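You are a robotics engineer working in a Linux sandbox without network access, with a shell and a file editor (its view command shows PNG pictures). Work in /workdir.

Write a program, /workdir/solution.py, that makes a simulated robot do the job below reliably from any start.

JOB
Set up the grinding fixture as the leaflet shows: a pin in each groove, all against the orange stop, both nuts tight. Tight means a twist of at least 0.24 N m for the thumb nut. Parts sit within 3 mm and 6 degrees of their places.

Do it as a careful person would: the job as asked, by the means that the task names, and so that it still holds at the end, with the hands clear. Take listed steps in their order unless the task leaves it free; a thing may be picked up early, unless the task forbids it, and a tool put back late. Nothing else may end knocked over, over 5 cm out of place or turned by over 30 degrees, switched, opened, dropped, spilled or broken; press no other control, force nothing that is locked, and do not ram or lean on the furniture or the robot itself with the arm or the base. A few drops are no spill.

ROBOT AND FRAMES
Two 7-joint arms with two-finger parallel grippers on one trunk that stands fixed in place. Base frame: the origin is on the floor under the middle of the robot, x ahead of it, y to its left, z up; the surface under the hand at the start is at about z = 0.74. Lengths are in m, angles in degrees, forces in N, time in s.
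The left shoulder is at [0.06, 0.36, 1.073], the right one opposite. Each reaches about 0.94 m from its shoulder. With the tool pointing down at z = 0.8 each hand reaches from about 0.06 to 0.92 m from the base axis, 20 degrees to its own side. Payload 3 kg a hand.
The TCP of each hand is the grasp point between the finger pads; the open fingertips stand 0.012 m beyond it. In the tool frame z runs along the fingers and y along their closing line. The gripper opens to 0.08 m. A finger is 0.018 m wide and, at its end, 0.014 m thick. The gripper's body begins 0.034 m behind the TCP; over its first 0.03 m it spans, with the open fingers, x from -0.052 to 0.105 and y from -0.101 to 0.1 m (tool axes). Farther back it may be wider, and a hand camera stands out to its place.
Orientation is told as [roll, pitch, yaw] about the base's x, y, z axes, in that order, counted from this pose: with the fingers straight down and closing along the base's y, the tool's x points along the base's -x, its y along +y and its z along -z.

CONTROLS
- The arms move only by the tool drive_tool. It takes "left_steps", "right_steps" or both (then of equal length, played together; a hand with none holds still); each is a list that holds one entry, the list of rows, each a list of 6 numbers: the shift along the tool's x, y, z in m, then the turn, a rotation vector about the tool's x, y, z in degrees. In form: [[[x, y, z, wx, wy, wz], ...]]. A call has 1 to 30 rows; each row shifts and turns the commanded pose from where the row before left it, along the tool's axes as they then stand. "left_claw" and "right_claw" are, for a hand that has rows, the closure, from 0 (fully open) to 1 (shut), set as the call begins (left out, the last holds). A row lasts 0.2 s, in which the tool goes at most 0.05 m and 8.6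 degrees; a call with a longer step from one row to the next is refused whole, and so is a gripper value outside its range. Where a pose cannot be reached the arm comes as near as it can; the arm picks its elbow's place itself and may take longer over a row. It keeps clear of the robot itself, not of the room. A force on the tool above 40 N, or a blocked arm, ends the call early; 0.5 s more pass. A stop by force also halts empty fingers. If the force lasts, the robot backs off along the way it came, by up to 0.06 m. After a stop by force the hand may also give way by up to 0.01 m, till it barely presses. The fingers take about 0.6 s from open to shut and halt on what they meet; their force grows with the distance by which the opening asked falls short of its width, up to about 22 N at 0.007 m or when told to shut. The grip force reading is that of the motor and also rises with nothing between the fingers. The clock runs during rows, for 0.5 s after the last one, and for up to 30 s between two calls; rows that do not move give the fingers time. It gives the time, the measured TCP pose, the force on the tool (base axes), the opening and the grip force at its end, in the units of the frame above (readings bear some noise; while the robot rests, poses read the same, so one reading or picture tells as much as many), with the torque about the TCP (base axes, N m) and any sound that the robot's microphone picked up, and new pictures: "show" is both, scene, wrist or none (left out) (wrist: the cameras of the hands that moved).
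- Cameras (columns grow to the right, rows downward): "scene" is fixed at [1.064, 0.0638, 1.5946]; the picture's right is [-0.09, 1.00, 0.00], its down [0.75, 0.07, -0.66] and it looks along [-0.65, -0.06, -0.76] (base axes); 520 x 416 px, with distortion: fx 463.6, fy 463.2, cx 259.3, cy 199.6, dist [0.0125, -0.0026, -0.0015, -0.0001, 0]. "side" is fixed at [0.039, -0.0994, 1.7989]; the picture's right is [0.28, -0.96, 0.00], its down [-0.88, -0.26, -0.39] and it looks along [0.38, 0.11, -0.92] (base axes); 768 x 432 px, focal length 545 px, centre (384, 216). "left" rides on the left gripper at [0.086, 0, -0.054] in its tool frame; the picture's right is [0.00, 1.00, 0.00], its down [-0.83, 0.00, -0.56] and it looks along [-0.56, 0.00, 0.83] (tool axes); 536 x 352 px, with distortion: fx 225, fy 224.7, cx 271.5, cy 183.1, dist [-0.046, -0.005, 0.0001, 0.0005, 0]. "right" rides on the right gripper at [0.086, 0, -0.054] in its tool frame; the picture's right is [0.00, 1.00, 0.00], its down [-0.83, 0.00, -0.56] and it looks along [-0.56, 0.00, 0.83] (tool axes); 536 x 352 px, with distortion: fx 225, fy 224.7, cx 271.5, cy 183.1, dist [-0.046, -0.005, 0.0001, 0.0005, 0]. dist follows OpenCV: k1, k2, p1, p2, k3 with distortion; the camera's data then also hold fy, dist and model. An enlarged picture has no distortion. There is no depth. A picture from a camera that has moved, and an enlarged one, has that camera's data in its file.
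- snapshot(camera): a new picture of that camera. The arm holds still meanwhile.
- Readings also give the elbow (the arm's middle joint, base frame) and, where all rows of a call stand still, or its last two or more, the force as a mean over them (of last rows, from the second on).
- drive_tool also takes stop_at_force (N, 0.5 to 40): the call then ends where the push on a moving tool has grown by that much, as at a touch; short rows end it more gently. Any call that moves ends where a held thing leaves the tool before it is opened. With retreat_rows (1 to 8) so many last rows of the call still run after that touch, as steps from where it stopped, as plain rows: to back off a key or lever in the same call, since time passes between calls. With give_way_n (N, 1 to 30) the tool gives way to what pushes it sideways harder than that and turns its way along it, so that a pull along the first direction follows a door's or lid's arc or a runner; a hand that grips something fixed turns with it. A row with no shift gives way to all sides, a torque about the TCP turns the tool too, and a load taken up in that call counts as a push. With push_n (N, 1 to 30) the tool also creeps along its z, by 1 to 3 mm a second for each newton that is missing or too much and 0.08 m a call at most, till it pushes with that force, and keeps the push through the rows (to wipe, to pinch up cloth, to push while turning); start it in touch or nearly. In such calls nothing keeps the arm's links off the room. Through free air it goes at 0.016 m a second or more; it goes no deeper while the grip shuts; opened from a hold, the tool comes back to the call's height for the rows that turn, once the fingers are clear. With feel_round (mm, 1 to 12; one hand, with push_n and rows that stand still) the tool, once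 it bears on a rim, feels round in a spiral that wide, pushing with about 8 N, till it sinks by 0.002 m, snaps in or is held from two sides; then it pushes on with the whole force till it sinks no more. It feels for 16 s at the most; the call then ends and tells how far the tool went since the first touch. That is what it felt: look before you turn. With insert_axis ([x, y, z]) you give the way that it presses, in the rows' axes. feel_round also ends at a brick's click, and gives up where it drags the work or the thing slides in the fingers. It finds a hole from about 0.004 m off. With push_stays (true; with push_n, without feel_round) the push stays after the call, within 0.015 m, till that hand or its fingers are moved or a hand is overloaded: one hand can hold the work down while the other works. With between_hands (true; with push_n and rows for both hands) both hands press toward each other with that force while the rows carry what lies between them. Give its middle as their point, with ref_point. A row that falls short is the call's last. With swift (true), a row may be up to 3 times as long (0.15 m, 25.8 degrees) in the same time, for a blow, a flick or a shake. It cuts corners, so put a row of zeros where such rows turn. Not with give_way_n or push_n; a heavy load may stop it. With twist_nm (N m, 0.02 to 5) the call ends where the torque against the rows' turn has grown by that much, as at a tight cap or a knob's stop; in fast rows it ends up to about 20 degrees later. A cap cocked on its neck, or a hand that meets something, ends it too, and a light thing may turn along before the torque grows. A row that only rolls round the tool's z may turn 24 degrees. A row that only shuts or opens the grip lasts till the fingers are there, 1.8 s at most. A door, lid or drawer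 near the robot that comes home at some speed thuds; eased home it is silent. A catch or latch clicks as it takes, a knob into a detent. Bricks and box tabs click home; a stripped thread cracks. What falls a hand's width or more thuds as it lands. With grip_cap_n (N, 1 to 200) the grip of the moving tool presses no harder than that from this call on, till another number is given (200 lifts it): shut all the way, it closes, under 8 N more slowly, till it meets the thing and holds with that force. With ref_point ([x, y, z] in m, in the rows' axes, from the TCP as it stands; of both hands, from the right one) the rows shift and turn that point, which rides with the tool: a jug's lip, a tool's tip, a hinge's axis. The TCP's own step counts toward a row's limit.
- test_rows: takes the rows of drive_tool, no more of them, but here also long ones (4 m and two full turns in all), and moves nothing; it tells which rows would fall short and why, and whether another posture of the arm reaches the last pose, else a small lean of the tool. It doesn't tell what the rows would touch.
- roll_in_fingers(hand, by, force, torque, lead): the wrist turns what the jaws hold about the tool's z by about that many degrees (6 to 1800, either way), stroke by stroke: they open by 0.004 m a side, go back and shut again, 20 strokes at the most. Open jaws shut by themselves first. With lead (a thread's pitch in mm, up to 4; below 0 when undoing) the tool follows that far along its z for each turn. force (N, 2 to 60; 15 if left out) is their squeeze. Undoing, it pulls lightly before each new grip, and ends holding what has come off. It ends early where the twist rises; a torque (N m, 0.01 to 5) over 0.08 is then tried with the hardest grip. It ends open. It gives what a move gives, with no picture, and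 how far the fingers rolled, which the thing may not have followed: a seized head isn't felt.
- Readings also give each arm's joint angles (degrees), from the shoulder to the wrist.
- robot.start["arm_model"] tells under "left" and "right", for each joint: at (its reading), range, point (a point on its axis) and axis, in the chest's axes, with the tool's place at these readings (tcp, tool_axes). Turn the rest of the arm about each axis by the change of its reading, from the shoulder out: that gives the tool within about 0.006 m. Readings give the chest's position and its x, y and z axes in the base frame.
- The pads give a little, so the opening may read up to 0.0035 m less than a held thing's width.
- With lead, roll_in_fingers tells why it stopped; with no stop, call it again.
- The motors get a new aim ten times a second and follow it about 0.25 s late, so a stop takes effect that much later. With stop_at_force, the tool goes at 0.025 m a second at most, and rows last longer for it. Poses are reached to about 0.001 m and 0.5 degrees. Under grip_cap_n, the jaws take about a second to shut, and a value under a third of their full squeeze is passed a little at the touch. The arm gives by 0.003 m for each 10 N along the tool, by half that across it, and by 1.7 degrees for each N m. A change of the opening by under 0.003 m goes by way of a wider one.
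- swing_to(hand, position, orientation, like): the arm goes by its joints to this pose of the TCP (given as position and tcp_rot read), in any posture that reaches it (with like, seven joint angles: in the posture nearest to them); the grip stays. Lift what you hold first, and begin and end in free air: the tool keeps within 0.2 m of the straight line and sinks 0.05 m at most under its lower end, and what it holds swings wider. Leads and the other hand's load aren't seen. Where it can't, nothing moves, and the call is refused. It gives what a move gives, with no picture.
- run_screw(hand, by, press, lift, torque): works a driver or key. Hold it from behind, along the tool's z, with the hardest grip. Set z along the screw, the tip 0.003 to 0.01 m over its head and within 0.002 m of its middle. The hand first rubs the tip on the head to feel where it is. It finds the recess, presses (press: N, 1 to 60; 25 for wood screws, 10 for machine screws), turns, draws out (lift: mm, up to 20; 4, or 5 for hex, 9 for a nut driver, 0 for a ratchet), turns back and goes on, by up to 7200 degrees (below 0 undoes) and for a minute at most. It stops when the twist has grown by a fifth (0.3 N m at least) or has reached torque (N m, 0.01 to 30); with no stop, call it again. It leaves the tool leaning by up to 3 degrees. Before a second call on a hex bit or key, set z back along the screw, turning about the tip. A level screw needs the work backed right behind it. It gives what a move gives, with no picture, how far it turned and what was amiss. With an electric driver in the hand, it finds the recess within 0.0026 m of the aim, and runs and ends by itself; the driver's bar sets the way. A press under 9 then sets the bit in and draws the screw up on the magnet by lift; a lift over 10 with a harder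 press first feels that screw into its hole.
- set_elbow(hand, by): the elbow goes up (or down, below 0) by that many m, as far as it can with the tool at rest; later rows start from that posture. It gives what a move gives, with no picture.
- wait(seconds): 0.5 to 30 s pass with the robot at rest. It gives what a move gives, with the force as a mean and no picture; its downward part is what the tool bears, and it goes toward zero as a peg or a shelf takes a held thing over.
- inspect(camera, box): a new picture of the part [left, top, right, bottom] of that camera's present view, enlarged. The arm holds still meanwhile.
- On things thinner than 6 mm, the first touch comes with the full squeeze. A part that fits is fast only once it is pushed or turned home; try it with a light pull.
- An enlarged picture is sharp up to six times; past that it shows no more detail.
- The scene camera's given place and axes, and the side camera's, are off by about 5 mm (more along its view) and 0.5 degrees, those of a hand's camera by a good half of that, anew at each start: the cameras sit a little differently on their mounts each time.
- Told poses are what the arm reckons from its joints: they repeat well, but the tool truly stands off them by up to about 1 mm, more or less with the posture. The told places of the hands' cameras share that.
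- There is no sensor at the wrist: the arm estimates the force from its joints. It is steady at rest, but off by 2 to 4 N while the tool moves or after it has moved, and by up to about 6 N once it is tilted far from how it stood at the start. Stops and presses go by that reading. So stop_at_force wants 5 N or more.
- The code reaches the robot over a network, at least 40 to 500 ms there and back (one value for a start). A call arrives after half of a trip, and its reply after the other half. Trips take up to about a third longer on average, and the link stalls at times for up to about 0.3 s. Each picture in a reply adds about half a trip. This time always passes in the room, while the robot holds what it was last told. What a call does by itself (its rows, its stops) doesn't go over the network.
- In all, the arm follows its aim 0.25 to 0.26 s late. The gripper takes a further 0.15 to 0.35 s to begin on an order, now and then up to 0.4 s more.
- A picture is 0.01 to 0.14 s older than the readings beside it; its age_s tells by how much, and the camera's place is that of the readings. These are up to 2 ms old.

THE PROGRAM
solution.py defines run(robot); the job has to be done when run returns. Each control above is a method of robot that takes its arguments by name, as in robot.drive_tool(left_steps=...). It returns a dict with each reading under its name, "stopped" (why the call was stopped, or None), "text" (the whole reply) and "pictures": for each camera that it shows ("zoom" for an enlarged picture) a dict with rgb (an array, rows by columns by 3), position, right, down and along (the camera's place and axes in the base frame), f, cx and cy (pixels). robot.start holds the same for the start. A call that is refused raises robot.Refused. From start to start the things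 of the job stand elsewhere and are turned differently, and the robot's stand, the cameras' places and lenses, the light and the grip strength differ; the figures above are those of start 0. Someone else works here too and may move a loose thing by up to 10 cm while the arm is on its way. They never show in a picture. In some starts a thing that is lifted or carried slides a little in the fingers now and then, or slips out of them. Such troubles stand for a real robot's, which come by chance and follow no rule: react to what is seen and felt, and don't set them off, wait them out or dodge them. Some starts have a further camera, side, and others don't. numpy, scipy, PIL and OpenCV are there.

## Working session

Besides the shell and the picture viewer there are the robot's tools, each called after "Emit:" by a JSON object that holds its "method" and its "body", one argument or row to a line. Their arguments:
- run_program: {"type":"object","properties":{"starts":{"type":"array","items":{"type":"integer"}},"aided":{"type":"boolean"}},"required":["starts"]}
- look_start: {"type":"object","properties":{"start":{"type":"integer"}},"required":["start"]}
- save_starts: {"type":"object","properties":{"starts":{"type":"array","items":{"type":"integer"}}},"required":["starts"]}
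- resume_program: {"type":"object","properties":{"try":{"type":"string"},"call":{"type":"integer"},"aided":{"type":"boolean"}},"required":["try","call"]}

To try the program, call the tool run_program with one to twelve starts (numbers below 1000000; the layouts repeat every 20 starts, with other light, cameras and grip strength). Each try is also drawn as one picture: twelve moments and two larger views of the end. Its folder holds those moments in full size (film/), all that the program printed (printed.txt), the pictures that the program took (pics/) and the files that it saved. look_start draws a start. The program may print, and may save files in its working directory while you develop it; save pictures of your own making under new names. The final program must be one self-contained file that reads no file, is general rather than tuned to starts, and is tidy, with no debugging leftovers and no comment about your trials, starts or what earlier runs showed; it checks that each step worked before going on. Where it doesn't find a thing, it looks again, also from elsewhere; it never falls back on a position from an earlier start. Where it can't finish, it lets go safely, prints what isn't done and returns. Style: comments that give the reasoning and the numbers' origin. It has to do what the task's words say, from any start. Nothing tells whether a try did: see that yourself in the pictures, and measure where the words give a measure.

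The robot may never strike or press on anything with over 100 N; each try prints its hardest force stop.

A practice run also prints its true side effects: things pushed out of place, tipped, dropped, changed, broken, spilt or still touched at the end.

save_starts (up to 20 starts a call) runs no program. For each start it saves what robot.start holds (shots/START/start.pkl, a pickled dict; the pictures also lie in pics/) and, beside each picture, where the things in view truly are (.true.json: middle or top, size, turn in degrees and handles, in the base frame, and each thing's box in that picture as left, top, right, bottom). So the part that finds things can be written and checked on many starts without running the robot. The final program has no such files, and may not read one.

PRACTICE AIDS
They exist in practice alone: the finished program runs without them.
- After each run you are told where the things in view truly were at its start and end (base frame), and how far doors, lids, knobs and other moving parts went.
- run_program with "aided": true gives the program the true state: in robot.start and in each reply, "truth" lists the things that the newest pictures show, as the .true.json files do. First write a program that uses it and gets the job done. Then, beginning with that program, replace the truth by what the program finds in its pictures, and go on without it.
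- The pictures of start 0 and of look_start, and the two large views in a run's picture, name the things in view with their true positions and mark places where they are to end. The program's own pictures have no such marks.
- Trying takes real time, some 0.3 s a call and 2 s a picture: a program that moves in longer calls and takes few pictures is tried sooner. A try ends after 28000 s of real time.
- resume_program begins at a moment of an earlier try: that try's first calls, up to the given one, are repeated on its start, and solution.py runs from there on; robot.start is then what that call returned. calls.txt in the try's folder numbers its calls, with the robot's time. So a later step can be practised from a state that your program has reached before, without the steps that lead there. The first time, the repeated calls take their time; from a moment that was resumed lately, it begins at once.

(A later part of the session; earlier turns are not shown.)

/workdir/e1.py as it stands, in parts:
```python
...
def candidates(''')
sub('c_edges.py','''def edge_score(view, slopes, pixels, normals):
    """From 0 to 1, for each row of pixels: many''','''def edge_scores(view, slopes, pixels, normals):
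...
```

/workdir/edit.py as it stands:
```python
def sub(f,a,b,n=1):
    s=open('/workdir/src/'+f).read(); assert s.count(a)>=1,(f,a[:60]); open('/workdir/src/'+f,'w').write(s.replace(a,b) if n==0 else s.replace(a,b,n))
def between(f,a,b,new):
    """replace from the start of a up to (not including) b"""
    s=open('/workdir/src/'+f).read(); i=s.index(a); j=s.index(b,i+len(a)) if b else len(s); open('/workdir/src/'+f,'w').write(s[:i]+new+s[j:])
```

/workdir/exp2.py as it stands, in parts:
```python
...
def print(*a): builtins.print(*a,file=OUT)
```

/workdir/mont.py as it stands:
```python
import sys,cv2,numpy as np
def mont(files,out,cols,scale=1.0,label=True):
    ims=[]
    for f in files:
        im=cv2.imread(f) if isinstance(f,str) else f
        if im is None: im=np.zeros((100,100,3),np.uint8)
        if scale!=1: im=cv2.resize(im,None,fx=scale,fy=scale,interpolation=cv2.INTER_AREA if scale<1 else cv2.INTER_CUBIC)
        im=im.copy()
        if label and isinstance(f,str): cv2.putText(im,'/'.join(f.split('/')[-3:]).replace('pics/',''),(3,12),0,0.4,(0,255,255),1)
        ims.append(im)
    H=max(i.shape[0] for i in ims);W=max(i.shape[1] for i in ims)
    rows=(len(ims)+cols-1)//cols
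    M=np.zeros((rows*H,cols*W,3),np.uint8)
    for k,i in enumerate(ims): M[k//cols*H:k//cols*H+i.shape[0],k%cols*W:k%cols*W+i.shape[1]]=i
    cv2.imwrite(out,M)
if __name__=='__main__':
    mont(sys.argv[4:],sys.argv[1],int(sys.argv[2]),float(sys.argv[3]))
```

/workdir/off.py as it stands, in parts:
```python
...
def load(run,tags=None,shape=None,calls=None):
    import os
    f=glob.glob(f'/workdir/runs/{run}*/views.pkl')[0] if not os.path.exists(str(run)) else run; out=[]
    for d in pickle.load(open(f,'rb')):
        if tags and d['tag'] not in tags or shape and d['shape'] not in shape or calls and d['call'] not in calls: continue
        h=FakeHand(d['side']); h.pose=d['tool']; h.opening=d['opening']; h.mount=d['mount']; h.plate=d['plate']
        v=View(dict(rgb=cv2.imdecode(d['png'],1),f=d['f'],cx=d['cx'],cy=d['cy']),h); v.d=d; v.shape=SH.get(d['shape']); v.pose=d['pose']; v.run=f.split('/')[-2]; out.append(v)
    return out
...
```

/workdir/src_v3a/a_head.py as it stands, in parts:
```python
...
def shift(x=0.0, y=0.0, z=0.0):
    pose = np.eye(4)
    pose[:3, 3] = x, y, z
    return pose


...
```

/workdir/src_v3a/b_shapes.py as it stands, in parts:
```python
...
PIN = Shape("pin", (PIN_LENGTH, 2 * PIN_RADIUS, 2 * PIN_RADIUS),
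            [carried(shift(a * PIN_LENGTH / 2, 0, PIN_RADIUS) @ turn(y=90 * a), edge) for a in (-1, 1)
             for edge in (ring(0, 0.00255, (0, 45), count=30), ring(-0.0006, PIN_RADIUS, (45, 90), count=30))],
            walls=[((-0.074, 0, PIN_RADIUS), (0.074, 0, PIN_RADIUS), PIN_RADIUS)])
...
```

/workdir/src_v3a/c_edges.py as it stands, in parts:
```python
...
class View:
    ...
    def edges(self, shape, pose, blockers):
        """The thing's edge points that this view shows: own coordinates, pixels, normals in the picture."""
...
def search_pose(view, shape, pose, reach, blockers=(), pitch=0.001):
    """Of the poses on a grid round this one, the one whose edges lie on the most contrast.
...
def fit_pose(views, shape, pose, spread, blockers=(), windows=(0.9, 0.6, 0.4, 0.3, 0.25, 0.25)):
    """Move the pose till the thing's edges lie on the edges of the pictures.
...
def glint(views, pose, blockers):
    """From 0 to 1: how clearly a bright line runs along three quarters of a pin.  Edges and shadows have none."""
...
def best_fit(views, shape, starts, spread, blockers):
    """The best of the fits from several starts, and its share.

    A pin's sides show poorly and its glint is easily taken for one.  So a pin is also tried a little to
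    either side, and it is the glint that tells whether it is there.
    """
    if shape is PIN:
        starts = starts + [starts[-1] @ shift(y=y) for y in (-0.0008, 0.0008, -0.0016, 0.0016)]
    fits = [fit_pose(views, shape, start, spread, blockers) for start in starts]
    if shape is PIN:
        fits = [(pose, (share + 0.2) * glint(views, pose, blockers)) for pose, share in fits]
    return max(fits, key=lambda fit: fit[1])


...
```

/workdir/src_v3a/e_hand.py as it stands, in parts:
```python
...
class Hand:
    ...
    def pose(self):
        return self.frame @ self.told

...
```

```bash
cd /workdir && sed -n 1,330p src/i_job.py
```

```text
# ---------------------------------------------------------------------------------------------
# Handling parts
# ---------------------------------------------------------------------------------------------

def mistaken(view, shape, pose):
    """Whether a bar that fits most of its edges is shifted along its length, or lies another way up."""
    if shape.kind is VEE and pose[2, 3] < TABLE + 0.002:
        # Over 0.55 of the grooves' rims show when they are on top, and under 0.2 when they are not.
        if (fit_pose([view], MARKS[VEE], pose, (0.001, 0, 0, 0, 0, 0))[1] > 0.35) != (shape is VEE):
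            return True
    ends = view.project(apply(pose, [(a * (shape.size[0] / 2 - 0.004), 0, shape.size[2]) for a in (-1, 1)]))
    bare = sample(colour_classes(view), ends[None])[0, :, BARE] > 0.8
    glaring = sample(view.rgb, ends[None])[0, :, 0] > 230      # a highlight on brass has lost its colour
    return shape in (VEE, BRASS, STOP) and (view.inside(ends) & bare & ~glaring).any()


class Handling(Workplace):
    def take(self, hand, part, pose, grip):
        """Shut the fingers, which are round the part."""
        shape = part.shape
        hand.set_fingers(0)
        if not hand.holds(shape):
            hand.set_fingers(shape.size[1] + 2 * PLAY)
            part.lose(pose)
            raise Trouble("the fingers missed the %s" % shape.name)
        # The pads have brought the part to their middle and, if it is long, into line.
        held = inverse(hand.pose) @ pose
        middle = apply(held, grip[:3, 3])
        hand.held = shift(y=-middle[1]) @ held if shape.round else shift(middle[0], 0, middle[2]) @ inverse(grip)
        hand.part, part.pose, part.hand, part.grip = part, None, hand, grip

    def pick(self, part, plan):
        """Measure the part from above and from near by, and take it."""
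        hand, shape, pose = plan.hand, part.shape, plan.pick
        others, turning, views = self.blockers(part), 0 if shape.round else 3, []

        def measure(margin, reach):
            views.append(hand.look_at(shape, pose, margin))
            start, _ = search_pose(views[-1], shape, pose, reach, others)
            spread = (0.002, 0.002, 0.0003 if pose[2, 3] < TABLE + 0.002 else 0.0007, 0, 0, turning)
            fitted, _ = best_fit(views, shape, [start, pose], spread, others)
            share = best_fit(views[-1:], shape, [fitted], spread, others)[1]
            keep('pick', views[-1:], shape.kind, fitted @ shape.upright, share=share)  # DEV
            dev('LOOK%d' % len(views), shape.name, share, delta(pose, fitted))  # DEV
            if share < SEEN or mistaken(views[-1], shape, fitted):
                part.lose(pose)
                raise Trouble("the %s is not where it was" % shape.name)
            return fitted

        dev('PLAN', shape.name, hand.side, plan.cost, plan.grip[:3, 3] * 1e3, 'lean', np.degrees(np.arcsin(-plan.grip[0, 2])), 'at', pose[:3, 3] * 1e3)  # DEV
        top = corners(part.boxes)[:, 2].max() + 0.01
        self.travel(hand, over(pose @ plan.grip, top), shape.size[1] + 2 * PLAY)
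        pose = measure(0.012, (0.001, 0.002, 0, 0, 0, 1) if shape is PIN else (0.007, 0.007, 0, 0, 0, turning))
        if hand.move(over(pose @ plan.grip, top), raised(pose @ plan.grip, 0.028)):
            raise Trouble("the hand met something above the %s" % shape.name)
        if shape.size[2] < 0.1:          # the top of a bar on its end is too near to be measured from here
            pose = measure(0.004, (0,) * 6)
        part.pose = pose
        if hand.move(pose @ plan.grip, step=0.01, stop_at_force=10) or hand.miss(pose @ plan.grip) > 0.004:
            hand.failures.append(pose @ plan.grip)
            part.lose(pose)
            raise Trouble("the fingers did not get round the %s" % shape.name)
        self.take(hand, part, pose, plan.grip)

    def still_in_grip(self, hand, goal):
        """Measure the part's pose in the fingers, where it may have slid or tilted; False if too far for the goal."""
        shape, expected = hand.part.shape, hand.pose @ hand.held
        view = hand.look_at(shape, expected, 0.012)
        slid, _ = max((search_pose(view, shape, raised(hand.pose @ turn(y=tilt) @ hand.held, -0.006), (0, 0, 0.006, 0, 0, 0))
                       for tilt in ((0,) if shape.round else np.arange(-10, 10.1, 0.5))), key=lambda each: each[1])
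        spread = (0.0005, 0.001, 0.0005, 0.5, 1, 0 if shape.round else 2)
        fits = [fit_pose([view], shape, start, spread, windows=(1, 0.7, 0.5, 0.4, 0.4)) for start in (expected, slid)]
        pose, share = fits[int(fits[1][1] > fits[0][1] + 0.05)]
        keep('held', [view], shape, pose, share=share, prior=expected)  # DEV
        dev('HELD', shape.name, fits[0][1], fits[1][1], delta(expected, pose))  # DEV
        if share < 0.4:
            return False
        hand.held = inverse(hand.pose) @ pose
        change = hand.held @ hand.part.grip
        tilt = np.linalg.norm(rotation_vector(change))
        room = easiest(hand, shape, [goal], inverse(hand.held), self.obstacles())[0] < np.inf
        return np.linalg.norm(change[:3, 3]) < 0.008 and tilt < (9 if room else 4)

    def let_go(self, hand):
        part, hand.part = hand.part, None
        part.pose = hand.pose @ hand.held
        hand.set_fingers(part.shape.size[1] + 2 * PLAY)

    def free_places(self, shape, near):
        """Poses on the bare table with room for the fingers all round, the handiest first."""
        relief, hull = Relief(self.obstacles(), 0.028), surface(shape.boxes)
        spots = itertools.product(np.arange(0.33, 0.80, 0.025), np.arange(-0.5, 0.51, 0.025))
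        plate = self.fixed[PLATE][:2, 3]
        for spot in sorted(spots, key=lambda xy: np.linalg.norm(xy - near[:2]) + 0.7 * np.linalg.norm(xy - plate)):
            for yaw in (0,) if shape.round else (0, 90, 45, 135):
                pose = flat(*spot, TABLE, yaw)
                points = apply(pose, hull)
                if relief.under(points).max() == TABLE and self.inland(points).min() > 0.025:
                    yield pose

    def put_down(self, hand, onward=None):
        """Set the held part on a free bit of table; onward gives the plan for its next move from a place."""
        part, grip, obstacles = hand.part, inverse(hand.held), self.obstacles()
        shape = part.shape
        # Fingertips that reach under the part stay 1.5 mm above the table: on it they would jam as they open.
        lift = 0.0015 - corners(hand_boxes(grip, 0)[:6])[:, 2].min()
        grip = raised(grip, max(0, lift))
        options = []
        for place in itertools.islice(self.free_places(shape, (hand.pose @ hand.held)[:3, 3]), 300):
            turns = [place @ turn(z=yaw) for yaw in range(0, 360, 15 if shape.round else 180)]
            cost, place = easiest(hand, shape, turns, grip, obstacles)
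            if onward and cost < np.inf:
                cost += onward(shape, place, obstacles).cost / 2
            options.append((cost + len(options) / 20, place))
            if min(cost for cost, _ in options) < 2 + len(options) / 20:
                break
        cost, place = min(options, key=lambda option: option[0], default=(np.inf, None))
        if cost == np.inf:
            raise Trouble("there is no room to put the %s down" % shape.name)
        dev('PUT', shape.name, cost, len(options), place[:3, 3] * 1e3, heading(place))  # DEV
        self.travel(hand, raised(place @ grip, CARRY_HEIGHT))
        hand.move(raised(place @ grip, np.clip(lift, -0.002, 0)), step=0.002, stop_at_force=6)
        self.let_go(hand)
        part.pose = flat(*part.pose[:2, 3], TABLE, heading(part.pose))
        hand.move(over(hand.pose, corners(part.boxes)[:, 2].max() + 0.01))

    def unload(self, hand):
        """Put the load down; if it cannot be carried, lower it till it is borne and let go of it there."""
        part = hand.part
        try:
            self.put_down(hand)
        except Trouble:
            if hand.part:
                hand.move(raised(hand.pose, TABLE - hand.pose[2, 3]), step=0.002, stop_at_force=6)
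                self.let_go(hand)
                part.lose(part.pose)
                hand.move(over(hand.pose))

    def nudge(self, part, plan, opening):
        """Push or draw the part along what it lies on."""
        hand = plan.hand
        self.travel(hand, over(plan.pick @ plan.grip), opening)
        view = hand.look_at(part.shape, part.pose, 0.012)
        pose, _ = search_pose(view, part.shape, part.pose, (0.005, 0.005, 0, 0, 0, 3), self.blockers(part))
        pose, share = fit_pose([view], part.shape, pose, (0.002, 0.002, 0, 0, 0, 2), self.blockers(part))
        keep('nudge', [view], part.shape.kind, pose @ part.shape.upright, share=share)  # DEV
        dev('NUDGE', part.shape.name, hand.side, plan.cost, share, delta(part.pose, pose), delta(plan.pick, plan.place))  # DEV
        way = plan.place[:3, 3] - plan.pick[:3, 3]
        start = pose @ plan.grip
        on_top = corners(hand_boxes(plan.grip, opening)[:6])[:, 2].min() > part.shape.size[2]
        care = {"push_n": 15} if on_top else {"stop_at_force": 25}       # the push has 2 s to build up
        if share < SEEN or hand.move(raised(start, 0.03)) or hand.move(start, step=0.005, stop_at_force=8) \
                or hand.move(*[start] * 10, shift(*way + 0.002 * unit(way)) @ start, step=0.003, **care):
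            part.lose(part.pose)
            raise Trouble("the %s could not be pushed clear" % part.shape.name)
        part.pose = shift(*way) @ pose
        hand.move(shift(*0.01 * UP - 0.003 * unit(way)) @ hand.pose, over(hand.pose))

    def shift_aside(self, part, onward=None):
        """Bring a part that cannot go on from where it lies to a better place, or clear the way to it."""
        obstacles, shape = self.obstacles(part), part.shape
        plan = plan_move(self.hands, shape, part.pose, None, obstacles)
        if plan.cost > 8 and shape.kind.round and not shape.round:       # lying on its side, it can be taken by its ends
            across = shape.kind.tipped(turn(z=90) @ turn(*rotation_vector(shape.upright)))
            by_ends = plan_move(self.hands, across, part.pose @ turn(z=-90), None, obstacles)
            if by_ends.cost < plan.cost - 2 and shape is not NUT_ASLANT:
                part.shape, part.pose = across, by_ends.pick
                self.pick(part, by_ends)
                self.put_down(by_ends.hand, onward and (lambda _, pose, boxes: onward(shape, pose @ turn(z=90), boxes)))
                part.shape, part.pose = shape, part.pose @ turn(z=90)
                return None
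        if plan.cost > 8 and part.pose[2, 2] > 0.98:
            push, opening = plan_nudge(self.hands, part.shape, part.pose, obstacles,
                                       lambda pose: self.inland(corners(moved(pose, part.shape.boxes))).min() > 0.01)
            if push.cost < plan.cost + 8:
                return self.nudge(part, push, opening)
        if plan.hand:
            self.pick(part, plan)
            return self.put_down(plan.hand, onward)
        loose = [each for each in self.parts if each is not part and each.boxes and not each.placed]
        for neighbour in sorted(loose, key=lambda each: clearance(each.boxes, part.boxes))[:3]:
            plan = plan_move(self.hands, neighbour.shape, neighbour.pose, None, self.obstacles(neighbour))
            if plan.hand and clearance(neighbour.boxes, part.boxes) < 0.03:
                self.pick(neighbour, plan)
                return self.put_down(plan.hand)
        part.lose(part.pose)
        raise Trouble("no hand can get at the %s" % part.shape.name)

    def turn_over(self, part):
        """Give a fallen part a quarter turn toward the right way up."""
        def onward(shape, pose, obstacles):
            return Plan(0) if shape is shape.kind else plan_turn(self.hands, shape, pose, obstacles)[0]

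        plan, before, after, frame = plan_turn(self.hands, part.shape, part.pose, self.obstacles(part))
        if plan.hand is None or part.pose[2, 2] < 0.997:
            return self.shift_aside(part, onward)
        part.shape, part.pose = before, plan.pick
        self.pick(part, plan)
        part.shape, plan.hand.held = after, plan.hand.held @ frame
        self.put_down(plan.hand, onward)


# ---------------------------------------------------------------------------------------------
# The job
# ---------------------------------------------------------------------------------------------

HOLE_DEPTH = 0.012                               # of the dowel holes and of the slot
PIN_BED = 0.0179                                 # height of a pin's underside in its grooves
BRASS_BED = PIN_BED + 2 * PIN_RADIUS
COLLAR_BED = BRASS_BED + BRASS.size[2]
NUT_BED = COLLAR_BED + COLLAR.size[2]
PIN_SHORT = 0.022        # a pin is laid this far short of the stop, so that the fingers miss the other pins
THREAD = 0.0015                                  # pitch of the M10 studs
STROKE = 280                                     # the turn that the wrist makes at one grip
NUT_OPENING = 0.046
MOVES, SETBACKS = 12, 25                         # allowed for one part, and for the whole job


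class Spot:
    """A place in the fixture: its pose in the plate's frame, and how high above that a part first engages."""

    def __init__(self, kind, pose, entry):
        self.kind, self.pose, self.entry = kind, pose, entry
        self.part, self.moves = None, 0

    @property
    def filled(self):
        return self.part is not None and self.part.placed


def leaflet_order():
    sides = (-STUD_Y, STUD_Y)
    return [Spot(DOWEL, flat(x, y, -HOLE_DEPTH), HOLE_DEPTH) for x in (VEE_X, -VEE_X) for y in sides] \
        + [Spot(VEE, flat(x, 0, 0, 90), DOWEL.size[2] - HOLE_DEPTH) for x in (VEE_X, -VEE_X)] \
        + [Spot(STOP, flat(SLOT_X, 0, -HOLE_DEPTH, 90), HOLE_DEPTH)] \
        + [Spot(PIN, flat(SLOT_X - STOP.size[1] / 2 - PIN_LENGTH / 2, y, PIN_BED), 0.003) for y in GROOVES] \
        + [Spot(BRASS, flat(0, 0, BRASS_BED, 90), STUD_TOP - BRASS_BED)] \
        + [Spot(COLLAR, flat(0, y, COLLAR_BED), STUD_TOP - COLLAR_BED) for y in sides] \
        + [Spot(NUT, flat(0, y, NUT_BED), STUD_TOP - NUT_BED) for y in sides]


def deviation(part, goal):
    """How far the ends of the part's axis are from their places, along each of the goal's axes."""
    length, _, height = part.shape.size
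    ends = np.array([(0, 0, 0), (0, 0, height)] if part.shape.round else [(-length / 2, 0, 0), (length / 2, 0, 0)])
    return min((abs(apply(inverse(goal) @ part.pose @ turn(z=yaw), ends) - ends).max(0) for yaw in (0, 180)),
               key=np.linalg.norm)


def pin_tip(view, goal, blockers):
    """Where the stripes of light and shade along a laid pin end; None if the view does not show that."""
    along, across = np.meshgrid(np.arange(0.052, 0.079, 0.0001), np.linspace(-0.003, 0.003, 25))
    points = apply(goal, np.dstack([along, across, np.full(along.shape, 2 * PIN_RADIUS)]))
    ridge = points[12]
    if not view.inside(view.project(points)).all() or hidden(view.camera[:3, 3], ridge[along[12] < 0.0745], blockers).any():
        return None
    strip = sample(view.tone, view.project(points)).sum(2)
    strip -= strip.mean(0)
    pattern = strip[:, :80].mean(1)
    if pattern.std() < 6 * view.grain:   # a pin's stripes are over 10 times the grain, so it ends sooner
        return ridge[0]
    last = np.argmax(np.cumsum(pattern @ strip / (pattern @ pattern) - 0.4))
    return ridge[last] + 0.0006 * goal[:3, 0]            # the chamfer


class Job(Handling):
    def __init__(self, robot):
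        super().__init__(robot)
        self.spots = leaflet_order()
        # Both nuts are made snug before either is made tight, so that the brass bar stays level.
        self.tightening = list(itertools.product((False, True), reversed(self.spots_for(NUT))))
        self.upset = self.rack_measured = self.pins_checked = False

    def spots_for(self, kind):
        return [spot for spot in self.spots if spot.kind is kind]

    def goal(self, spot):
        return self.fixed[PLATE] @ spot.pose

    def lay(self, spot):
        """Where the part is let go of."""
        return self.goal(spot) @ shift(x=-PIN_SHORT if spot.kind is PIN else 0)

    def insert(self, hand, goal, entry):
        """Lower the held part into the goal; entry is how high above that it first engages."""
        shape = hand.part.shape
        seat = goal @ inverse(hand.held)
        for height in (0.007, 0.002):    # the second step takes up what the first one missed
            hand.move(raised(seat, entry + height))
        dev('ABOVE', delta(raised(goal, entry + height), hand.pose @ hand.held))  # DEV
        # A nut only slides on as far as the first turn of the thread.
        allowed = entry - 0.0028 if shape is NUT else 0.0015

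        def seated():
            dev('SEAT', shape.name, delta(goal, hand.pose @ hand.held))  # DEV
            return hand.pose[2, 3] - seat[2, 3] < allowed

        if shape is PIN:
            hand.move(seat, step=0.002, stop_at_force=8)
            return seated()
        for force in (8, 18):
            hand.move(raised(seat, -0.004), step=0.002, stop_at_force=force)
            if seated():
                return True
        hand.call([STILL] * 3, push_n=15, feel_round=2, insert_axis=(-UP @ hand.pose[:3, :3]).tolist())
        if not seated() and hand.pose[2, 3] - seat[2, 3] < entry - 0.003:
            hand.move(raised(shift(*(hand.pose - seat)[:2, 3]) @ seat, -0.004), step=0.002, stop_at_force=12)
        return seated()

    def press_stop(self, hand, seat):
        """Press on the stop with the shut fingers; returns whether it is home, which hardly shows from above.

        seat is the tool's pose when it holds the stop in the slot.
        """
        touch = raised(seat, PLATE_TOP - HOLE_DEPTH + STOP.size[2] - corners(hand_boxes(seat, 0)[:6])[:, 2].min())
        hand.move(raised(touch, HOLE_DEPTH + 0.005))
        hand.set_fingers(0)
        hand.move(raised(touch, -0.003), step=0.002, stop_at_force=12)
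        dev('PRESS', (hand.pose - touch)[:3, 3] * 1e3)  # DEV
        return hand.pose[2, 3] - touch[2, 3] < 0.002

    def confirm(self, hand, part, goal):
        """Look whether the part, let go of, lies in the goal, rather than caught above it."""
        shape = part.shape
        hand.move(over(hand.pose))
        if hand.opening < 0.005:         # shut fingers would hide it
            hand.set_fingers(0.05)
        views = [hand.look_at(shape, goal)]
```

```bash
cd /workdir && sed -n 331,640p src/i_job.py
```

```text
        starts = [raised(goal, height) for height in ((0.007, 0.0035, 0) if shape in (VEE, BRASS) else (0,))]
        spread = (0.001, 0.001, 0.001, 1, 1, 0) if shape.round else (0.001, 0.001, 0.0002, 1, 0, 0.3)
        part.pose, share = best_fit(views, shape, starts, spread, self.blockers(part))
        keep('check', views, shape, part.pose, share=share, prior=goal)  # DEV
        dev('CHECK', shape.name, share, delta(goal, part.pose))  # DEV
        if share < SEEN or deviation(part, goal).max() > 0.003:
            part.lose(goal)
            raise Trouble("the %s is not in its place" % shape.name)
        part.placed = True

    def choose_part(self, spot):
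        """Of the loose parts of the spot's kind, the one that is easiest to bring there."""
        lay = self.lay(spot)
        loose = [part for part in self.parts if part.shape.kind is spot.kind
                 and not any(other.part is part for other in self.spots)]
        if not loose:                    # the survey missed it, so it has to be sought
            loose = [Part(spot.kind, None)]
            loose[0].lose(lay)
            self.parts += loose
        return min(loose, key=lambda part: 200 if part.pose is None or part.shape is not spot.kind else
                   min(99, plan_move(self.hands, part.shape, part.pose, lay, self.obstacles(part)).cost)
                   + np.linalg.norm(part.pose[:3, 3] - lay[:3, 3]))

    def advance(self, spot):
        """Make one move toward having the spot filled."""
        def fitting(shape, pose, obstacles):
            return plan_move(self.hands, shape, pose, self.lay(spot), obstacles)

        part = spot.part
        if part.shape is not spot.kind:
            return self.turn_over(part)
        if part.hand and self.finish_in_place(spot):
            return None
        plan = fitting(part.shape, part.pose, self.obstacles(part))
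        if plan.hand is None or part.pose[2, 2] < 0.997:
            return self.shift_aside(part, fitting)
        hand = plan.hand
        self.pick(part, plan)
        self.travel(hand, raised(plan.place @ inverse(hand.held), spot.entry + CARRY_HEIGHT))
        for _ in range(2):
            if not self.still_in_grip(hand, plan.place):
                break
            if self.insert(hand, plan.place, spot.entry):
                self.let_go(hand)
                if spot.kind is NUT:
                    return self.run_down(part, plan.place)
                if spot.kind is PIN:
                    return self.push_home(spot)
                if spot.kind is STOP and not self.press_stop(hand, hand.pose):
                    part.lose(plan.place)
                    raise Trouble("the stop is caught above its place")
                return self.confirm(hand, part, plan.place)
            hand.move(raised(plan.place @ inverse(hand.held), spot.entry + 0.014), step=0.01)
        self.put_down(hand, fitting)
        raise Trouble("the %s did not go in as it was held" % spot.kind.name)

    def finish_in_place(self, spot):
        """A part that was lost from sight may be in its place after all; returns whether it was."""
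        part, goal = spot.part, self.goal(spot)
        along, across, height = deviation(part, goal)
        if spot.kind is NUT and max(along, across) < 0.002 and height < spot.entry:
            self.travel(part.hand, raised(self.nut_tool(part), 0.04), NUT_OPENING)
            self.run_down(part, goal)
        elif spot.kind is PIN and across < 0.004 and height < 0.006 and along < 0.04:
            # That near to the middle of its grooves, a pin can only lie in them.
            part.pose = goal @ shift(x=(inverse(goal) @ part.pose)[0, 3])
            self.push_home(spot, afresh=True)
        elif spot.kind is STOP and max(along, across) < 0.006 and height < spot.entry + 0.003:
            plan = plan_move(self.hands, STOP, goal, goal, self.obstacles(part))
            if plan.hand:
                self.travel(plan.hand, over(plan.pick @ plan.grip))
                if self.press_stop(plan.hand, plan.pick @ plan.grip):
                    self.confirm(plan.hand, part, goal)
        else:
            part.placed = max(along, across, height) < 0.0025
        return part.placed

    # -- pins -----------------------------------------------------------------------------------

    def gap(self, pin):
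        """Between the pin's tip and the stop."""
        stop = self.spots_for(STOP)[0].part
        return abs(apply(inverse(stop.pose) @ pin.pose, (0, 0, PIN_RADIUS))[1]) - (PIN_LENGTH + STOP.size[1]) / 2

    def push_home(self, spot, afresh=False):
        """Push a laid pin along its grooves with the shut fingers till it touches the stop.

        The way is measured rather than felt: the least force that the arm feels would tilt the stop.
        """
        pin, hand, goal, gap = spot.part, spot.part.hand, self.goal(spot), self.gap(spot.part)
        tool = pin.grip if afresh else inverse(goal) @ hand.pose
        pads = apply(tool, surface(finger_boxes(0)[::3], 0.001))
        front = pads[abs(pads[:, 2] - PIN_RADIUS) < 0.0026, 0].max()
        end = (inverse(goal) @ pin.pose)[0, 3] - PIN_LENGTH / 2
        behind, home = (goal @ shift(x=end - front + way) @ tool for way in (-0.006, gap + (0 if afresh else 0.0005)))
        if afresh:
            self.travel(hand, over(behind), 0)
        if hand.move(behind, step=0.01, stop_at_force=10):
            pin.lose(goal)
            raise Trouble("the fingers met something behind the pin")
        hand.set_fingers(0)
        hand.move(home, step=0.004, stop_at_force=8)
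        dev('PUSH', gap * 1e3, delta(home, hand.pose))  # DEV
        hand.move(shift(*-0.006 * goal[:3, 0]) @ hand.pose)
        self.confirm(hand, pin, goal)

    def measure_gaps(self):
        """Measure the stop, and each pin against it within the same close-ups, so that the arm's error cancels."""
        stop, plate = self.spots_for(STOP)[0].part, self.fixed[PLATE]
        halves = [corners(moved(plate, [box((0.05, 0.09), (0, y), (PIN_BED, 0.03))])) for y in (-0.066, 0.066)]
        views, others = self.look_round(apply(plate, (0.06, 0, PIN_BED)), 0.075, 3, halves), self.blockers(stop)
        stop.pose, share = fit_pose(views, STOP, stop.pose, (0.001, 0.001, 0.0003, 3, 0.3, 0.5), others)
        keep('pins', views, STOP, stop.pose, share=share, pins=[self.goal(s) for s in self.spots_for(PIN)], plate_pose=self.fixed[PLATE])  # DEV
        dev('STOP', share, delta(self.goal(self.spots_for(STOP)[0]), stop.pose))  # DEV
        stops = [fit_pose([view], STOP, stop.pose, (0.002, 0.002, 0, 0, 0, 0.5), others, (1.5, 1, 0.6, 0.4, 0.3))[0]
                 for view in views]
        for spot in self.spots_for(PIN):
            pin = spot.part
            tips = [pin_tip(view, self.goal(spot), self.blockers(pin)) for view in views]
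            gaps = [abs(apply(inverse(pose), tip)[1]) - STOP.size[1] / 2 for pose, tip in zip(stops, tips) if tip is not None]
            dev('GAP', np.array(gaps) * 1e3, self.gap(pin) * 1e3)  # DEV
            if gaps and np.median(gaps) > 0.02:
                pin.lose(pin.pose)
                raise Trouble("a pin does not reach to the stop")
            if gaps:                     # the stop's shadow can make a gap look wider, but nothing makes it narrower
                pin.pose = self.goal(spot)
                pin.pose = pin.pose @ shift(x=self.gap(pin) - np.percentile(gaps, 30))

    def check_pins(self):
        """Close the gaps that are open: the stop has play in its slot, so a later pin may move it.

        A gap under 1.2 mm is within the error of measuring and the arm's least step.
        """
        for allowed in (0.0012, 0.0015, 0.0025):
            self.measure_gaps()
            short = [spot for spot in self.spots_for(PIN) if self.gap(spot.part) > allowed]
            if not short:
                return
            for spot in short:
                self.push_home(spot, afresh=True)
        short[0].part.lose(self.goal(short[0]))
        raise Trouble("a pin does not stay against the stop")

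    # -- nuts -----------------------------------------------------------------------------------

    def nut_tool(self, nut):
        """The tool round the nut, wound back to 140 degrees before the middle of the wrist's range.

        The head lies deep between the fingers, where they slip at about 0.4 N m; at their tips it is 0.25.
        """
        position = apply(nut.pose, (0, 0, 0.009))
        return tool_pose(position, nut.hand.wrist(tool_pose(position, 0))[2] - nut.hand.sign * 45 + 140)

    def stroke(self, nut, angle, pace, twist=None):
        """Grip the nut anew and turn it clockwise, by pace degrees a row; returns whether the twist ended that."""
        hand = nut.hand
        if hand.opening < NUT_OPENING - 0.002:
            hand.set_fingers(NUT_OPENING)
        hand.move(self.nut_tool(nut))
        if hand.miss(self.nut_tool(nut)) > 0.0008:       # held to the stud, the arm was off its commanded pose
            hand.move(self.nut_tool(nut))
        hand.set_fingers(0)
        if not hand.holds(NUT):
            hand.set_fingers(NUT_OPENING)
            nut.lose(nut.pose)
            raise Trouble("the thumb nut is not between the fingers")
        count = int(np.ceil(angle / pace))
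        before = hand.yaw(hand.pose)  # DEV
        stopped = hand.call([[0, 0, THREAD * angle / 360 / count, 0, 0, angle / count]] * count + [STILL] * 2,
                            **({"twist_nm": twist} if twist else {}))
        dev('TURN', angle, twist, before - hand.yaw(hand.pose), hand.reading[hand.side + '_moment'], hand.reading[hand.side + '_finger_force'], bool(stopped))  # DEV
        return "torque" in (stopped or "")

    def run_down(self, nut, seat):
        """Screw the nut down to its collar, but no farther: tightened alone it would tip the brass bar."""
        hand, gap = nut.hand, nut.pose[2, 3] - seat[2, 3]
        nut.pose = raised(seat, gap)
        for _ in range(3):
            strokes = int(np.ceil((gap - 0.0004) / THREAD * 360 / STROKE))
            for _ in range(strokes):
                self.stroke(nut, (gap - 0.0004) / THREAD * 360 / strokes, 20)
                nut.pose = raised(nut.pose, -(gap - 0.0004) / strokes)
            hand.set_fingers(0.07)
            hand.move(raised(hand.pose, 0.029))
            view = hand.look_at(NUT, nut.pose, 0.014)
            pose, _ = search_pose(view, NUT, raised(seat, 0.005), (0, 0, 0.008, 0, 0, 0), pitch=0.0005)
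            pose, share = fit_pose([view], NUT, pose, (0.0002, 0.0002, 0.001, 0, 0, 0))
            keep('nut', [view], NUT, pose, share=share, prior=seat)  # DEV
            dev('NUT', share, delta(seat, nut.pose), delta(seat, pose))  # DEV
            gap = pose[2, 3] - seat[2, 3]
            nut.pose = raised(seat, gap)
            if share < SEEN:
                break
            if gap < 0.0016:
                nut.pose, nut.placed = seat, True
                return
        nut.lose(seat)
        raise Trouble("the thumb nut does not run down")

    def tighten(self, nut, fully):
        """Turn the nut till the twist rises: to 0.15 N m to make it snug, or else well over the 0.24 asked for.

        The aim is half as much again; where the pads slip before that, it comes down toward the least.
        """
        hand = nut.hand
        self.travel(hand, raised(self.nut_tool(nut), 0.04), NUT_OPENING)
        strokes = [(84, 3, twist) for twist in (0.36, 0.36, 0.33, 0.33, 0.3, 0.3, 0.27, 0.27)] if fully \
            else [(STROKE / 2, 5, 0.15)] * 4
        tight = any(self.stroke(nut, *stroke) for stroke in strokes)
        hand.set_fingers(NUT_OPENING)
        hand.move(over(hand.pose))
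        if fully and not tight:
            raise Trouble("a thumb nut does not come tight")

    # -- the whole ------------------------------------------------------------------------------

    def seek_lost(self):
        for spot in self.spots:
            if spot.part and spot.part.pose is None:
                seats = [raised(self.goal(spot), height) for height in np.arange(0, spot.entry, 0.003)]
                seek(self, spot.part, seats + [self.lay(spot)])

    def recover(self):
        """After a setback: empty the hands, and find out where the fixture and all parts are now."""
        for hand in self.hands:
            if hand.part:
                self.unload(hand)
            if hand.askew > 30:
                self.park(hand)
        self.rack_measured = self.pins_checked = False
        views = self.measure_fixture()
        self.measure_rack()
        self.seek_lost()                 # first, since what fell may lie on top of other parts and hide them
        self.audit(views)
        self.seek_lost()
        self.upset = False

    def step(self):
        """Do what is next, going by how things stand."""
        spot = next((spot for spot in self.spots if not spot.filled), None)
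        if self.table is None:
            self.find_everything()
            self.upset = False
        elif self.upset:
            self.recover()
        elif spot and spot.kind is PIN and not self.rack_measured:
            self.measure_rack()
            self.rack_measured = True
        elif (not spot or spot.kind in (BRASS, COLLAR, NUT)) and not self.pins_checked:
            self.check_pins()
            self.pins_checked = True
        elif spot:
            spot.part, spot.moves = spot.part or self.choose_part(spot), spot.moves + 1
            area = moved(self.fixed[PLATE], [box(PLATE_X, PLATE_Y, (0, STUD_TOP))])
            strays = [part for part in self.parts
                      if not part.placed and part is not spot.part and clearance(part.boxes, area) < -0.002]
            if spot.part.pose is None:
                self.recover()
            elif strays:
                self.shift_aside(strays[0])
            else:
                self.advance(spot)
        else:
            fully, spot = self.tightening[0]
            dev('TIGHTEN at call', DEV_CALLS[0])  # DEV
            self.tighten(spot.part, fully)
            self.tightening.pop(0)

    def work(self):
        setbacks = 0
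        while self.tightening and setbacks < SETBACKS and max(spot.moves for spot in self.spots) <= MOVES:
            try:
                self.step()
            except (Trouble, self.robot.Refused) as trouble:
                print("Setback: %s." % trouble)
                dev('TROUBLE', trouble)  # DEV
                setbacks, self.upset = setbacks + 1, True

    def withdraw(self):
        """Leave nothing in the hands, and take them away from the table."""
        for hand in sorted(self.hands, key=lambda each: each.part is None):
            try:
                if hand.part:
                    self.unload(hand)
                self.park(hand)
            except (Trouble, self.robot.Refused) as trouble:
                print("Could not withdraw the %s hand: %s." % (hand.side, trouble))


def run(robot):
    job = Job(robot)
    job.work()
    job.withdraw()
    missing = [spot.kind.name for spot in job.spots if not spot.filled]
    if missing:
        print("Not done: these are not fitted: %s." % ", ".join(missing))
    print("Not done: the nuts are not tight." if job.tightening else "The fixture is set up.")
```

```bash
cd /workdir && ls runs | tail -30 && cat > t58.py <<'EOF'
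from off import *
import sys
def parts(v,p,bl=()):
    st,_=search_pose(v,PIN,p,(0.001,0.002,0,0,0,1))
    starts=[st,p]+[p@shift(y=y) for y in(-0.0008,0.0008,-0.0016,0.0016)]
    out=[]
    for s in starts:
        q,sh=fit_pose([v],PIN,s,(0.002,0.002,0.0007,0,0,3),bl); out.append((sh,glint([v],q,bl)))
    return np.array(out)
for run in sys.argv[1:]:
    V=load(run,['pick'],['pin']); T=[];F=[]
    for v in V[::2]:
        a=parts(v,v.pose); k=((a[:,0]+.2)*a[:,1]).argmax(); T.append('%.2f/%.2f/%.2f'%(a[k,0],a[k,1],a[:,0].max()))
        for dy in(0.014,0.028):
          for sg in (1,-1):
            a=parts(v,v.pose@shift(y=sg*dy)); F.append((a[:,0].max(),((a[:,0]+.2)*a[:,1]).max(),dy))
    F=np.array(F); print(run[-2:],*T); print('   off14',np.sort(F[F[:,2]<.02,0])[::-1][:4],'off28 (no glint)',np.sort(F[(F[:,2]>.02)&(F[:,1]<.25),0])[::-1][:6])
EOF
timeout 550 python3 t58.py 033_start90 033_start60 033_start84 033_start87
```

```text
027_start114
027_start117
028_start60
028_start62
028_start63
028_start66
028_start68
028_start69
028_start71
028_start72
028_start73
028_start75
028_start77
028_start79
029_start63
030_start63
031_start63
032_start63
033_start60
033_start72
033_start79
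033_start81
033_start82
033_start84
033_start85
033_start87
033_start90
033_start94
033_start96
033_start98
90 0.75/0.15/0.75 0.81/1.00/0.81 0.72/1.00/0.72 0.81/1.00/0.81 0.88/1.00/0.88 0.64/1.00/0.64 0.73/1.00/0.73
   off14 [0.32 0.3  0.2  0.19] off28 (no glint) [0.22 0.19 0.14 0.11 0.11 0.02]
60 0.80/1.00/0.80 0.78/1.00/0.78 0.52/0.03/0.56 0.50/1.00/0.50 0.67/1.00/0.67 0.49/1.00/0.49 0.74/1.00/0.74 0.81/1.00/0.81 0.83/0.53/0.83 0.78/0.59/0.80
   off14 [0.33 0.33 0.3  0.3 ] off28 (no glint) [0.34 0.32 0.3  0.25 0.18 0.16]
84 0.75/1.00/0.75 0.80/1.00/0.80 0.77/1.00/0.77 0.78/1.00/0.78 0.63/1.00/0.63 0.39/1.00/0.39 0.79/1.00/0.79 0.39/0.31/0.39 0.84/1.00/0.84 0.67/1.00/0.67 0.73/1.00/0.73 0.71/1.00/0.71 0.75/1.00/0.75 0.88/1.00/0.88 0.68/1.00/0.68 0.52/1.00/0.52
   off14 [0.53 0.47 0.35 0.33] off28 (no glint) [0.63 0.55 0.4  0.37 0.37 0.2 ]
87 0.79/1.00/0.79 0.77/1.00/0.77 0.84/1.00/0.84 0.81/1.00/0.81 0.84/1.00/0.84 0.66/1.00/0.66
   off14 [0.34 0.31 0.3  0.29] off28 (no glint) [0.43 0.37 0.36 0.35 0.3  0.02]
```

```bash
cd /workdir && cat > e5.py <<'EOF'
from edit import *
sub('c_edges.py','''    A pin's sides show poorly and its glint is easily taken for one.  So a pin is also tried a little to
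    either side, and it is the glint that tells whether it is there.
''','''    A pin's sides show poorly and its glint is easily taken for one.  So a pin is also tried a little to
    either side, and it is the glint that tells whether it is there: other things fit up to 0.65 of its edges.
''')
sub('c_edges.py','(pose, (share + 0.2) * glint(views, pose, blockers))','(pose, max((share + 0.2) * glint(views, pose, blockers), share - 0.35))')
EOF
python3 e5.py; grep -E "TROUBLE|SEEK|PLAN pin|PUT|NUDGE|FORCED|GAP|LOOK. pin|AUDIT pin|HELD pin" runs/033_start84/dev.txt | cut -c1-190 | head -120
```

```text
FORCED vee bar 14 27 [697.03 -86.76 798.76]
TROUBLE the vee bar slipped out of the fingers
SEEK vee bar [697.03 -86.76 760.  ] 0.115 (0.86, 0, '[697. -88. 753.]') (0.86, 0, '[697. -88. 753.]') (0.71, 0, '[697. -99. 752.]')
SEEK vee bar [697.08 -89.72 763.73] 0.040 (0.89, 0, '[697. -88. 754.]') (0.88, 0, '[697. -88. 754.]') (0.68, 0, '[697. -77. 756.]')
PUT vee bar 0.312 1 [ 755. -225.  740.] -45.000
PLAN pin left 1.455 [-69.   0.   7.] lean -0.000 at [600.16 218.05 764.44]
LOOK1 pin 1.002 [-0.06  0.16 -0.11][-0.   -0.   -0.07]
LOOK2 pin 0.978 [ 0.09 -0.01 -0.34][ 0.   -0.   -0.03]
HELD pin 1.000 0.737 [0.02 0.11 0.07][-0.    0.42  0.04]
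PLAN pin left 1.596 [-69.   0.   7.] lean -0.000 at [630.98 354.72 764.44]
LOOK1 pin 1.008 [ 1.1   0.29 -0.29][-0.    0.   -0.11]
LOOK2 pin 1.008 [0.08 0.04 0.06][0.   0.   0.03]
FORCED pin 13 42 [623.13 301.18 796.14]
TROUBLE the pin slipped out of the fingers
SEEK pin [623.13 301.28 760.  ] 0.115 (0.43, 0, '[627. 318. 768.]') (0.34, 0, '[634. 316. 765.]') (0.22, 0, '[626. 316. 768.]')
SEEK pin [626.58 318.42 771.03] 0.040 (0.5, 0, '[627. 318. 768.]') (0.48, 0, '[627. 320. 769.]') (0.48, 0, '[613. 321. 770.]')
SEEK pin [630.67  24.87 760.  ] 0.115 (0.24, 0, '[652.  50. 754.]') (0.23, 0, '[652.  42. 753.]') (0.17, 0, '[657.  40. 759.]')
SEEK pin [651.88  50.2  756.93] 0.040 (0.19, 0, '[655.  50. 756.]') (0.18, 0, '[652.  50. 756.]') (0.1, 0, '[655.  43. 763.]')
SEEK pin [966. 448. 760.] 0.115
SEEK pin [ 996. -364.  760.] 0.115
SEEK pin [ 976. -456.  760.] 0.115
AUDIT pin 0.922 0.897
NUDGE pin left 23.918 0.488 [-0.42 -4.28 -0.  ][-0.   -0.   -2.19] [-15.  -0.  -0.][-0.  0.  0.]
PLAN pin left 3.393 [-73.   0.   7.] lean -0.000 at [642.85 318.56 767.61]
LOOK1 pin 0.971 [ 1.28 -0.36 -0.11][ 0.   -0.   -0.76]
LOOK2 pin 1.010 [ 0.14 -0.08 -0.  ][ 0.   -0.   -0.09]
TROUBLE the pin slipped out of the fingers
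SEEK pin [641.53 316.57 760.  ] 0.115 (0.36, 0, '[637. 316. 764.]') (0.25, 0, '[640. 319. 768.]') (0.22, 0, '[643. 321. 769.]')
SEEK pin [636.45 316.12 766.82] 0.040 (0.5, 0, '[638. 315. 763.]') (0.45, 0, '[641. 319. 769.]') (0.36, 0, '[646. 316. 765.]')
SEEK pin [630.67  24.87 760.  ] 0.115 (0.19, 0, '[657.  42. 751.]') (0.17, 0, '[657.  39. 758.]') (0.22, 0, '[654.  49. 756.]')
SEEK pin [657.    41.84 754.13] 0.040 (0.13, 0, '[657.  43. 761.]') (0.13, 0, '[656.  50. 752.]') (0.11, 0, '[654.  43. 763.]')
SEEK pin [920. 448. 760.] 0.115
SEEK pin [ 934. -426.  760.] 0.115
AUDIT pin 0.922 0.879
PLAN pin left 16.387 [-72.   0.  17.] lean 38.000 at [620.48 298.71 764.  ]
LOOK1 pin 0.985 [0.63 0.89 0.01][-0.    0.    0.27]
LOOK2 pin 1.134 [-0.08 -0.13 -0.04][ 0.   -0.    0.05]
PUT pin 2.278 6 [755. 225. 740.] -135.000
TROUBLE no hand can get at the pin
SEEK pin [633.4  316.11 760.  ] 0.115 (0.27, 0, '[636. 319. 768.]') (0.23, 0, '[641. 313. 764.]') (0.22, 0, '[641. 315. 764.]')
SEEK pin [635.95 318.96 771.66] 0.040 (0.52, 0, '[638. 315. 764.]') (0.47, 0, '[640. 318. 768.]') (0.35, 0, '[640. 321. 767.]')
SEEK pin [630.67  24.87 760.  ] 0.115 (0.25, 0, '[652.  50. 754.]') (0.23, 0, '[652.  40. 752.]') (0.16, 0, '[657.  39. 759.]')
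SEEK pin [651.66  50.29 756.69] 0.040 (0.17, 0, '[655.  50. 756.]') (0.16, 0, '[652.  50. 755.]') (0.1, 0, '[655.  43. 763.]')
SEEK pin [946. 448. 760.] 0.115
SEEK pin [ 968. -408.  760.] 0.115
AUDIT pin 0.922 0.906
TROUBLE no hand can get at the pin
SEEK pin [633.54 316.24 760.  ] 0.115 (0.48, 0, '[635. 316. 767.]') (0.3, 0, '[641. 313. 764.]') (0.23, 0, '[642. 315. 765.]')
SEEK pin [635.22 315.89 770.02] 0.040 (0.49, 0, '[640. 318. 768.]') (0.51, 0, '[638. 315. 764.]') (0.41, 0, '[640. 320. 765.]')
SEEK pin [630.67  24.87 760.  ] 0.115 (0.2, 0, '[652.  41. 757.]') (0.17, 0, '[657.  39. 758.]') (0.19, 0, '[655.  45. 763.]')
SEEK pin [651.66  41.12 760.39] 0.040 (0.19, 0, '[655.  50. 753.]') (0.17, 0, '[652.  50. 755.]') (0.1, 0, '[654.  46. 767.]')
SEEK pin [966. 450. 760.] 0.115
SEEK pin [ 996. -364.  760.] 0.115
SEEK pin [ 976. -456.  760.] 0.115
AUDIT pin 0.920 0.863
PLAN pin left 5.809 [-73.     0.     9.35] lean 20.000 at [634.06 319.94 767.93]
LOOK1 pin 0.830 [ 0.    0.07 -0.  ][-0.    0.    0.07]
LOOK2 pin 0.596 [ 0.04 -1.58  0.01][-0.    0.    0.23]
HELD pin 0.407 0.500 [ 0.28 -0.05  8.16][-0.01 -9.47  0.17]
PUT pin 1.785 5 [ 530. -200.  740.] -90.000
TROUBLE the pin did not go in as it was held
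AUDIT pin 0.922 0.844
PLAN pin right 1.663 [-69.    0.   12.5] lean -0.000 at [ 528.41 -199.96  740.  ]
LOOK1 pin 0.548 [-0.19 -1.45  0.  ][-0.   -0.    0.25]
LOOK2 pin 0.585 [ 0.04 -1.54 -0.01][-0.    0.    0.02]
TROUBLE the fingers did not get round the pin
SEEK pin [ 531.4  -200.09  760.  ] 0.115 (0.79, 0, '[ 533. -205.  740.]') (0.71, 0, '[ 533. -212.  740.]') (0.67, 0, '[ 533. -195.  738.]')
SEEK pin [ 533.34 -205.32  742.94] 0.040 (0.79, 0, '[ 535. -205.  739.]') (0.74, 0, '[ 533. -201.  737.]') (0.69, 0, '[ 535. -215.  739.]')
AUDIT pin 0.922 0.892
PLAN pin right 1.674 [-69.    0.   12.5] lean -0.000 at [ 535.2  -204.95  740.  ]
LOOK1 pin 0.988 [-0.22 -1.34  0.  ][ 0.   0.  -0.5]
LOOK2 pin 1.012 [-0.03 -0.03  0.03][0.   0.   0.09]
HELD pin 0.982 0.873 [-0.01  0.04  0.03][-0.    0.08  0.11]
PLAN pin left 0.337 [-69.   0.   7.] lean -0.000 at [634.89 322.3  764.28]
LOOK1 pin 0.10353481 [-0.78  1.38  0.06][-0.    0.    0.14]
TROUBLE the pin is not where it was
SEEK pin [634.89 322.3  760.  ] 0.115 (0.54, 0, '[642. 312. 767.]') (0.52, 0, '[635. 315. 768.]') (0.3, 0, '[642. 315. 765.]')
SEEK pin [641.86 312.   770.24] 0.040 (0.53, 0, '[641. 311. 764.]') (0.52, 0, '[643. 315. 767.]') (0.5, 0, '[651. 311. 768.]')
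AUDIT pin 0.920 0.882
AUDIT pin 0.922 0.865
PLAN pin left 0.343 [-69.   0.   7.] lean -0.000 at [635.23 312.68 763.71]
LOOK1 pin 0.782 [-0.33 -1.61  0.02][ 0.    0.   -0.72]
LOOK2 pin 0.997 [-0.1  -0.07  0.01][-0.   -0.   -0.05]
HELD pin 0.648 0.732 [ -1.03  -0.21 -14.4 ][0.02 4.55 0.36]
PUT pin 1.969 23 [430. 225. 740.] 90.000
TROUBLE the pin did not go in as it was held
AUDIT pin 0.920 0.848
AUDIT pin 0.922 0.914
PLAN pin left 1.663 [-69.    0.   12.5] lean -0.000 at [430.2  224.82 740.  ]
LOOK1 pin 0.854 [-0.45  0.31  0.  ][ 0.    0.   -0.58]
LOOK2 pin 0.872 [-0.63 -0.02  0.  ][ 0.    0.   -0.03]
HELD pin 0.849 0.811 [ 0.01  0.08 -0.02][-0.   -0.02  0.15]
PLAN pin left 1.813 [-69.    0.   12.5] lean -0.000 at [754.8 225.  740. ]
LOOK1 pin 0.918 [ 0.71 -0.49 -0.01][-0.   -0.    0.05]
LOOK2 pin 0.916 [-0.   0.2  0. ][-0.    0.   -0.03]
HELD pin 0.943 0.925 [-0.01  0.08 -0.  ][-0.    0.11  0.12]
PLAN pin left 1.846 [-69.   0.   7.] lean -0.000 at [610.53 270.93 764.42]
LOOK1 pin 0.883 [-0.05  0.16 -0.25][-0.    0.   -0.13]
LOOK2 pin 0.898 [ 0.07  0.01 -0.06][-0.  0.  0.]
HELD pin 0.975 0.902 [0.03 0.21 0.05][-0.    0.29  0.12]
PLAN pin left 0.795 [-73.   0.   7.] lean -0.000 at [609.83 242.44 764.42]
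LOOK1 pin 0.895 [-0.1  -0.63 -0.05][-0.   -0.    0.11]
LOOK2 pin 0.950 [0.   0.06 0.06][ 0.   -0.   -0.03]
HELD pin 0.841 0.810 [-0.04  0.21 -0.01][-0.    0.08  0.11]
GAP [-0.42 -0.21 -0.33 -0.2  -1.06 -0.1 ] -0.881
GAP [ 0.19  0.31  0.12  0.18 -0.46  0.06] 0.242
GAP [-0.2   0.12 -0.22 -0.15 -0.75 -0.09] -0.322
GAP [-0.08 -0.2  -0.46 -0.28 -0.65  0.04] -0.450
GAP [-0.17 -0.19 -0.31 -0.24 -0.95 -0.16] 0.069
GAP [-0.05  0.22  0.15  0.3  -0.55 -0.15] -0.392
FORCED brass bar 23 36 [552.27 -75.36 802.16]
TROUBLE the brass bar slipped out of the fingers
SEEK brass bar [552.27 -75.36 760.  ] 0.115 (0.94, 1, '[525. -80. 738.]') (0.82, 1, '[528. -79. 739.]') (0.84, 1, '[530. -88. 737.]')
SEEK brass bar [525.48 -80.28 748.9 ] 0.040 (0.91, 1, '[525. -81. 739.]') (0.92, 1, '[526. -80. 740.]') (0.8, 1, '[522. -73. 739.]')
AUDIT pin 0.920 0.762
AUDIT pin 0.920 0.882
AUDIT pin 0.920 0.950
AUDIT pin 0.919 0.856
AUDIT pin 0.920 0.934
AUDIT pin 0.920 0.016906118
```

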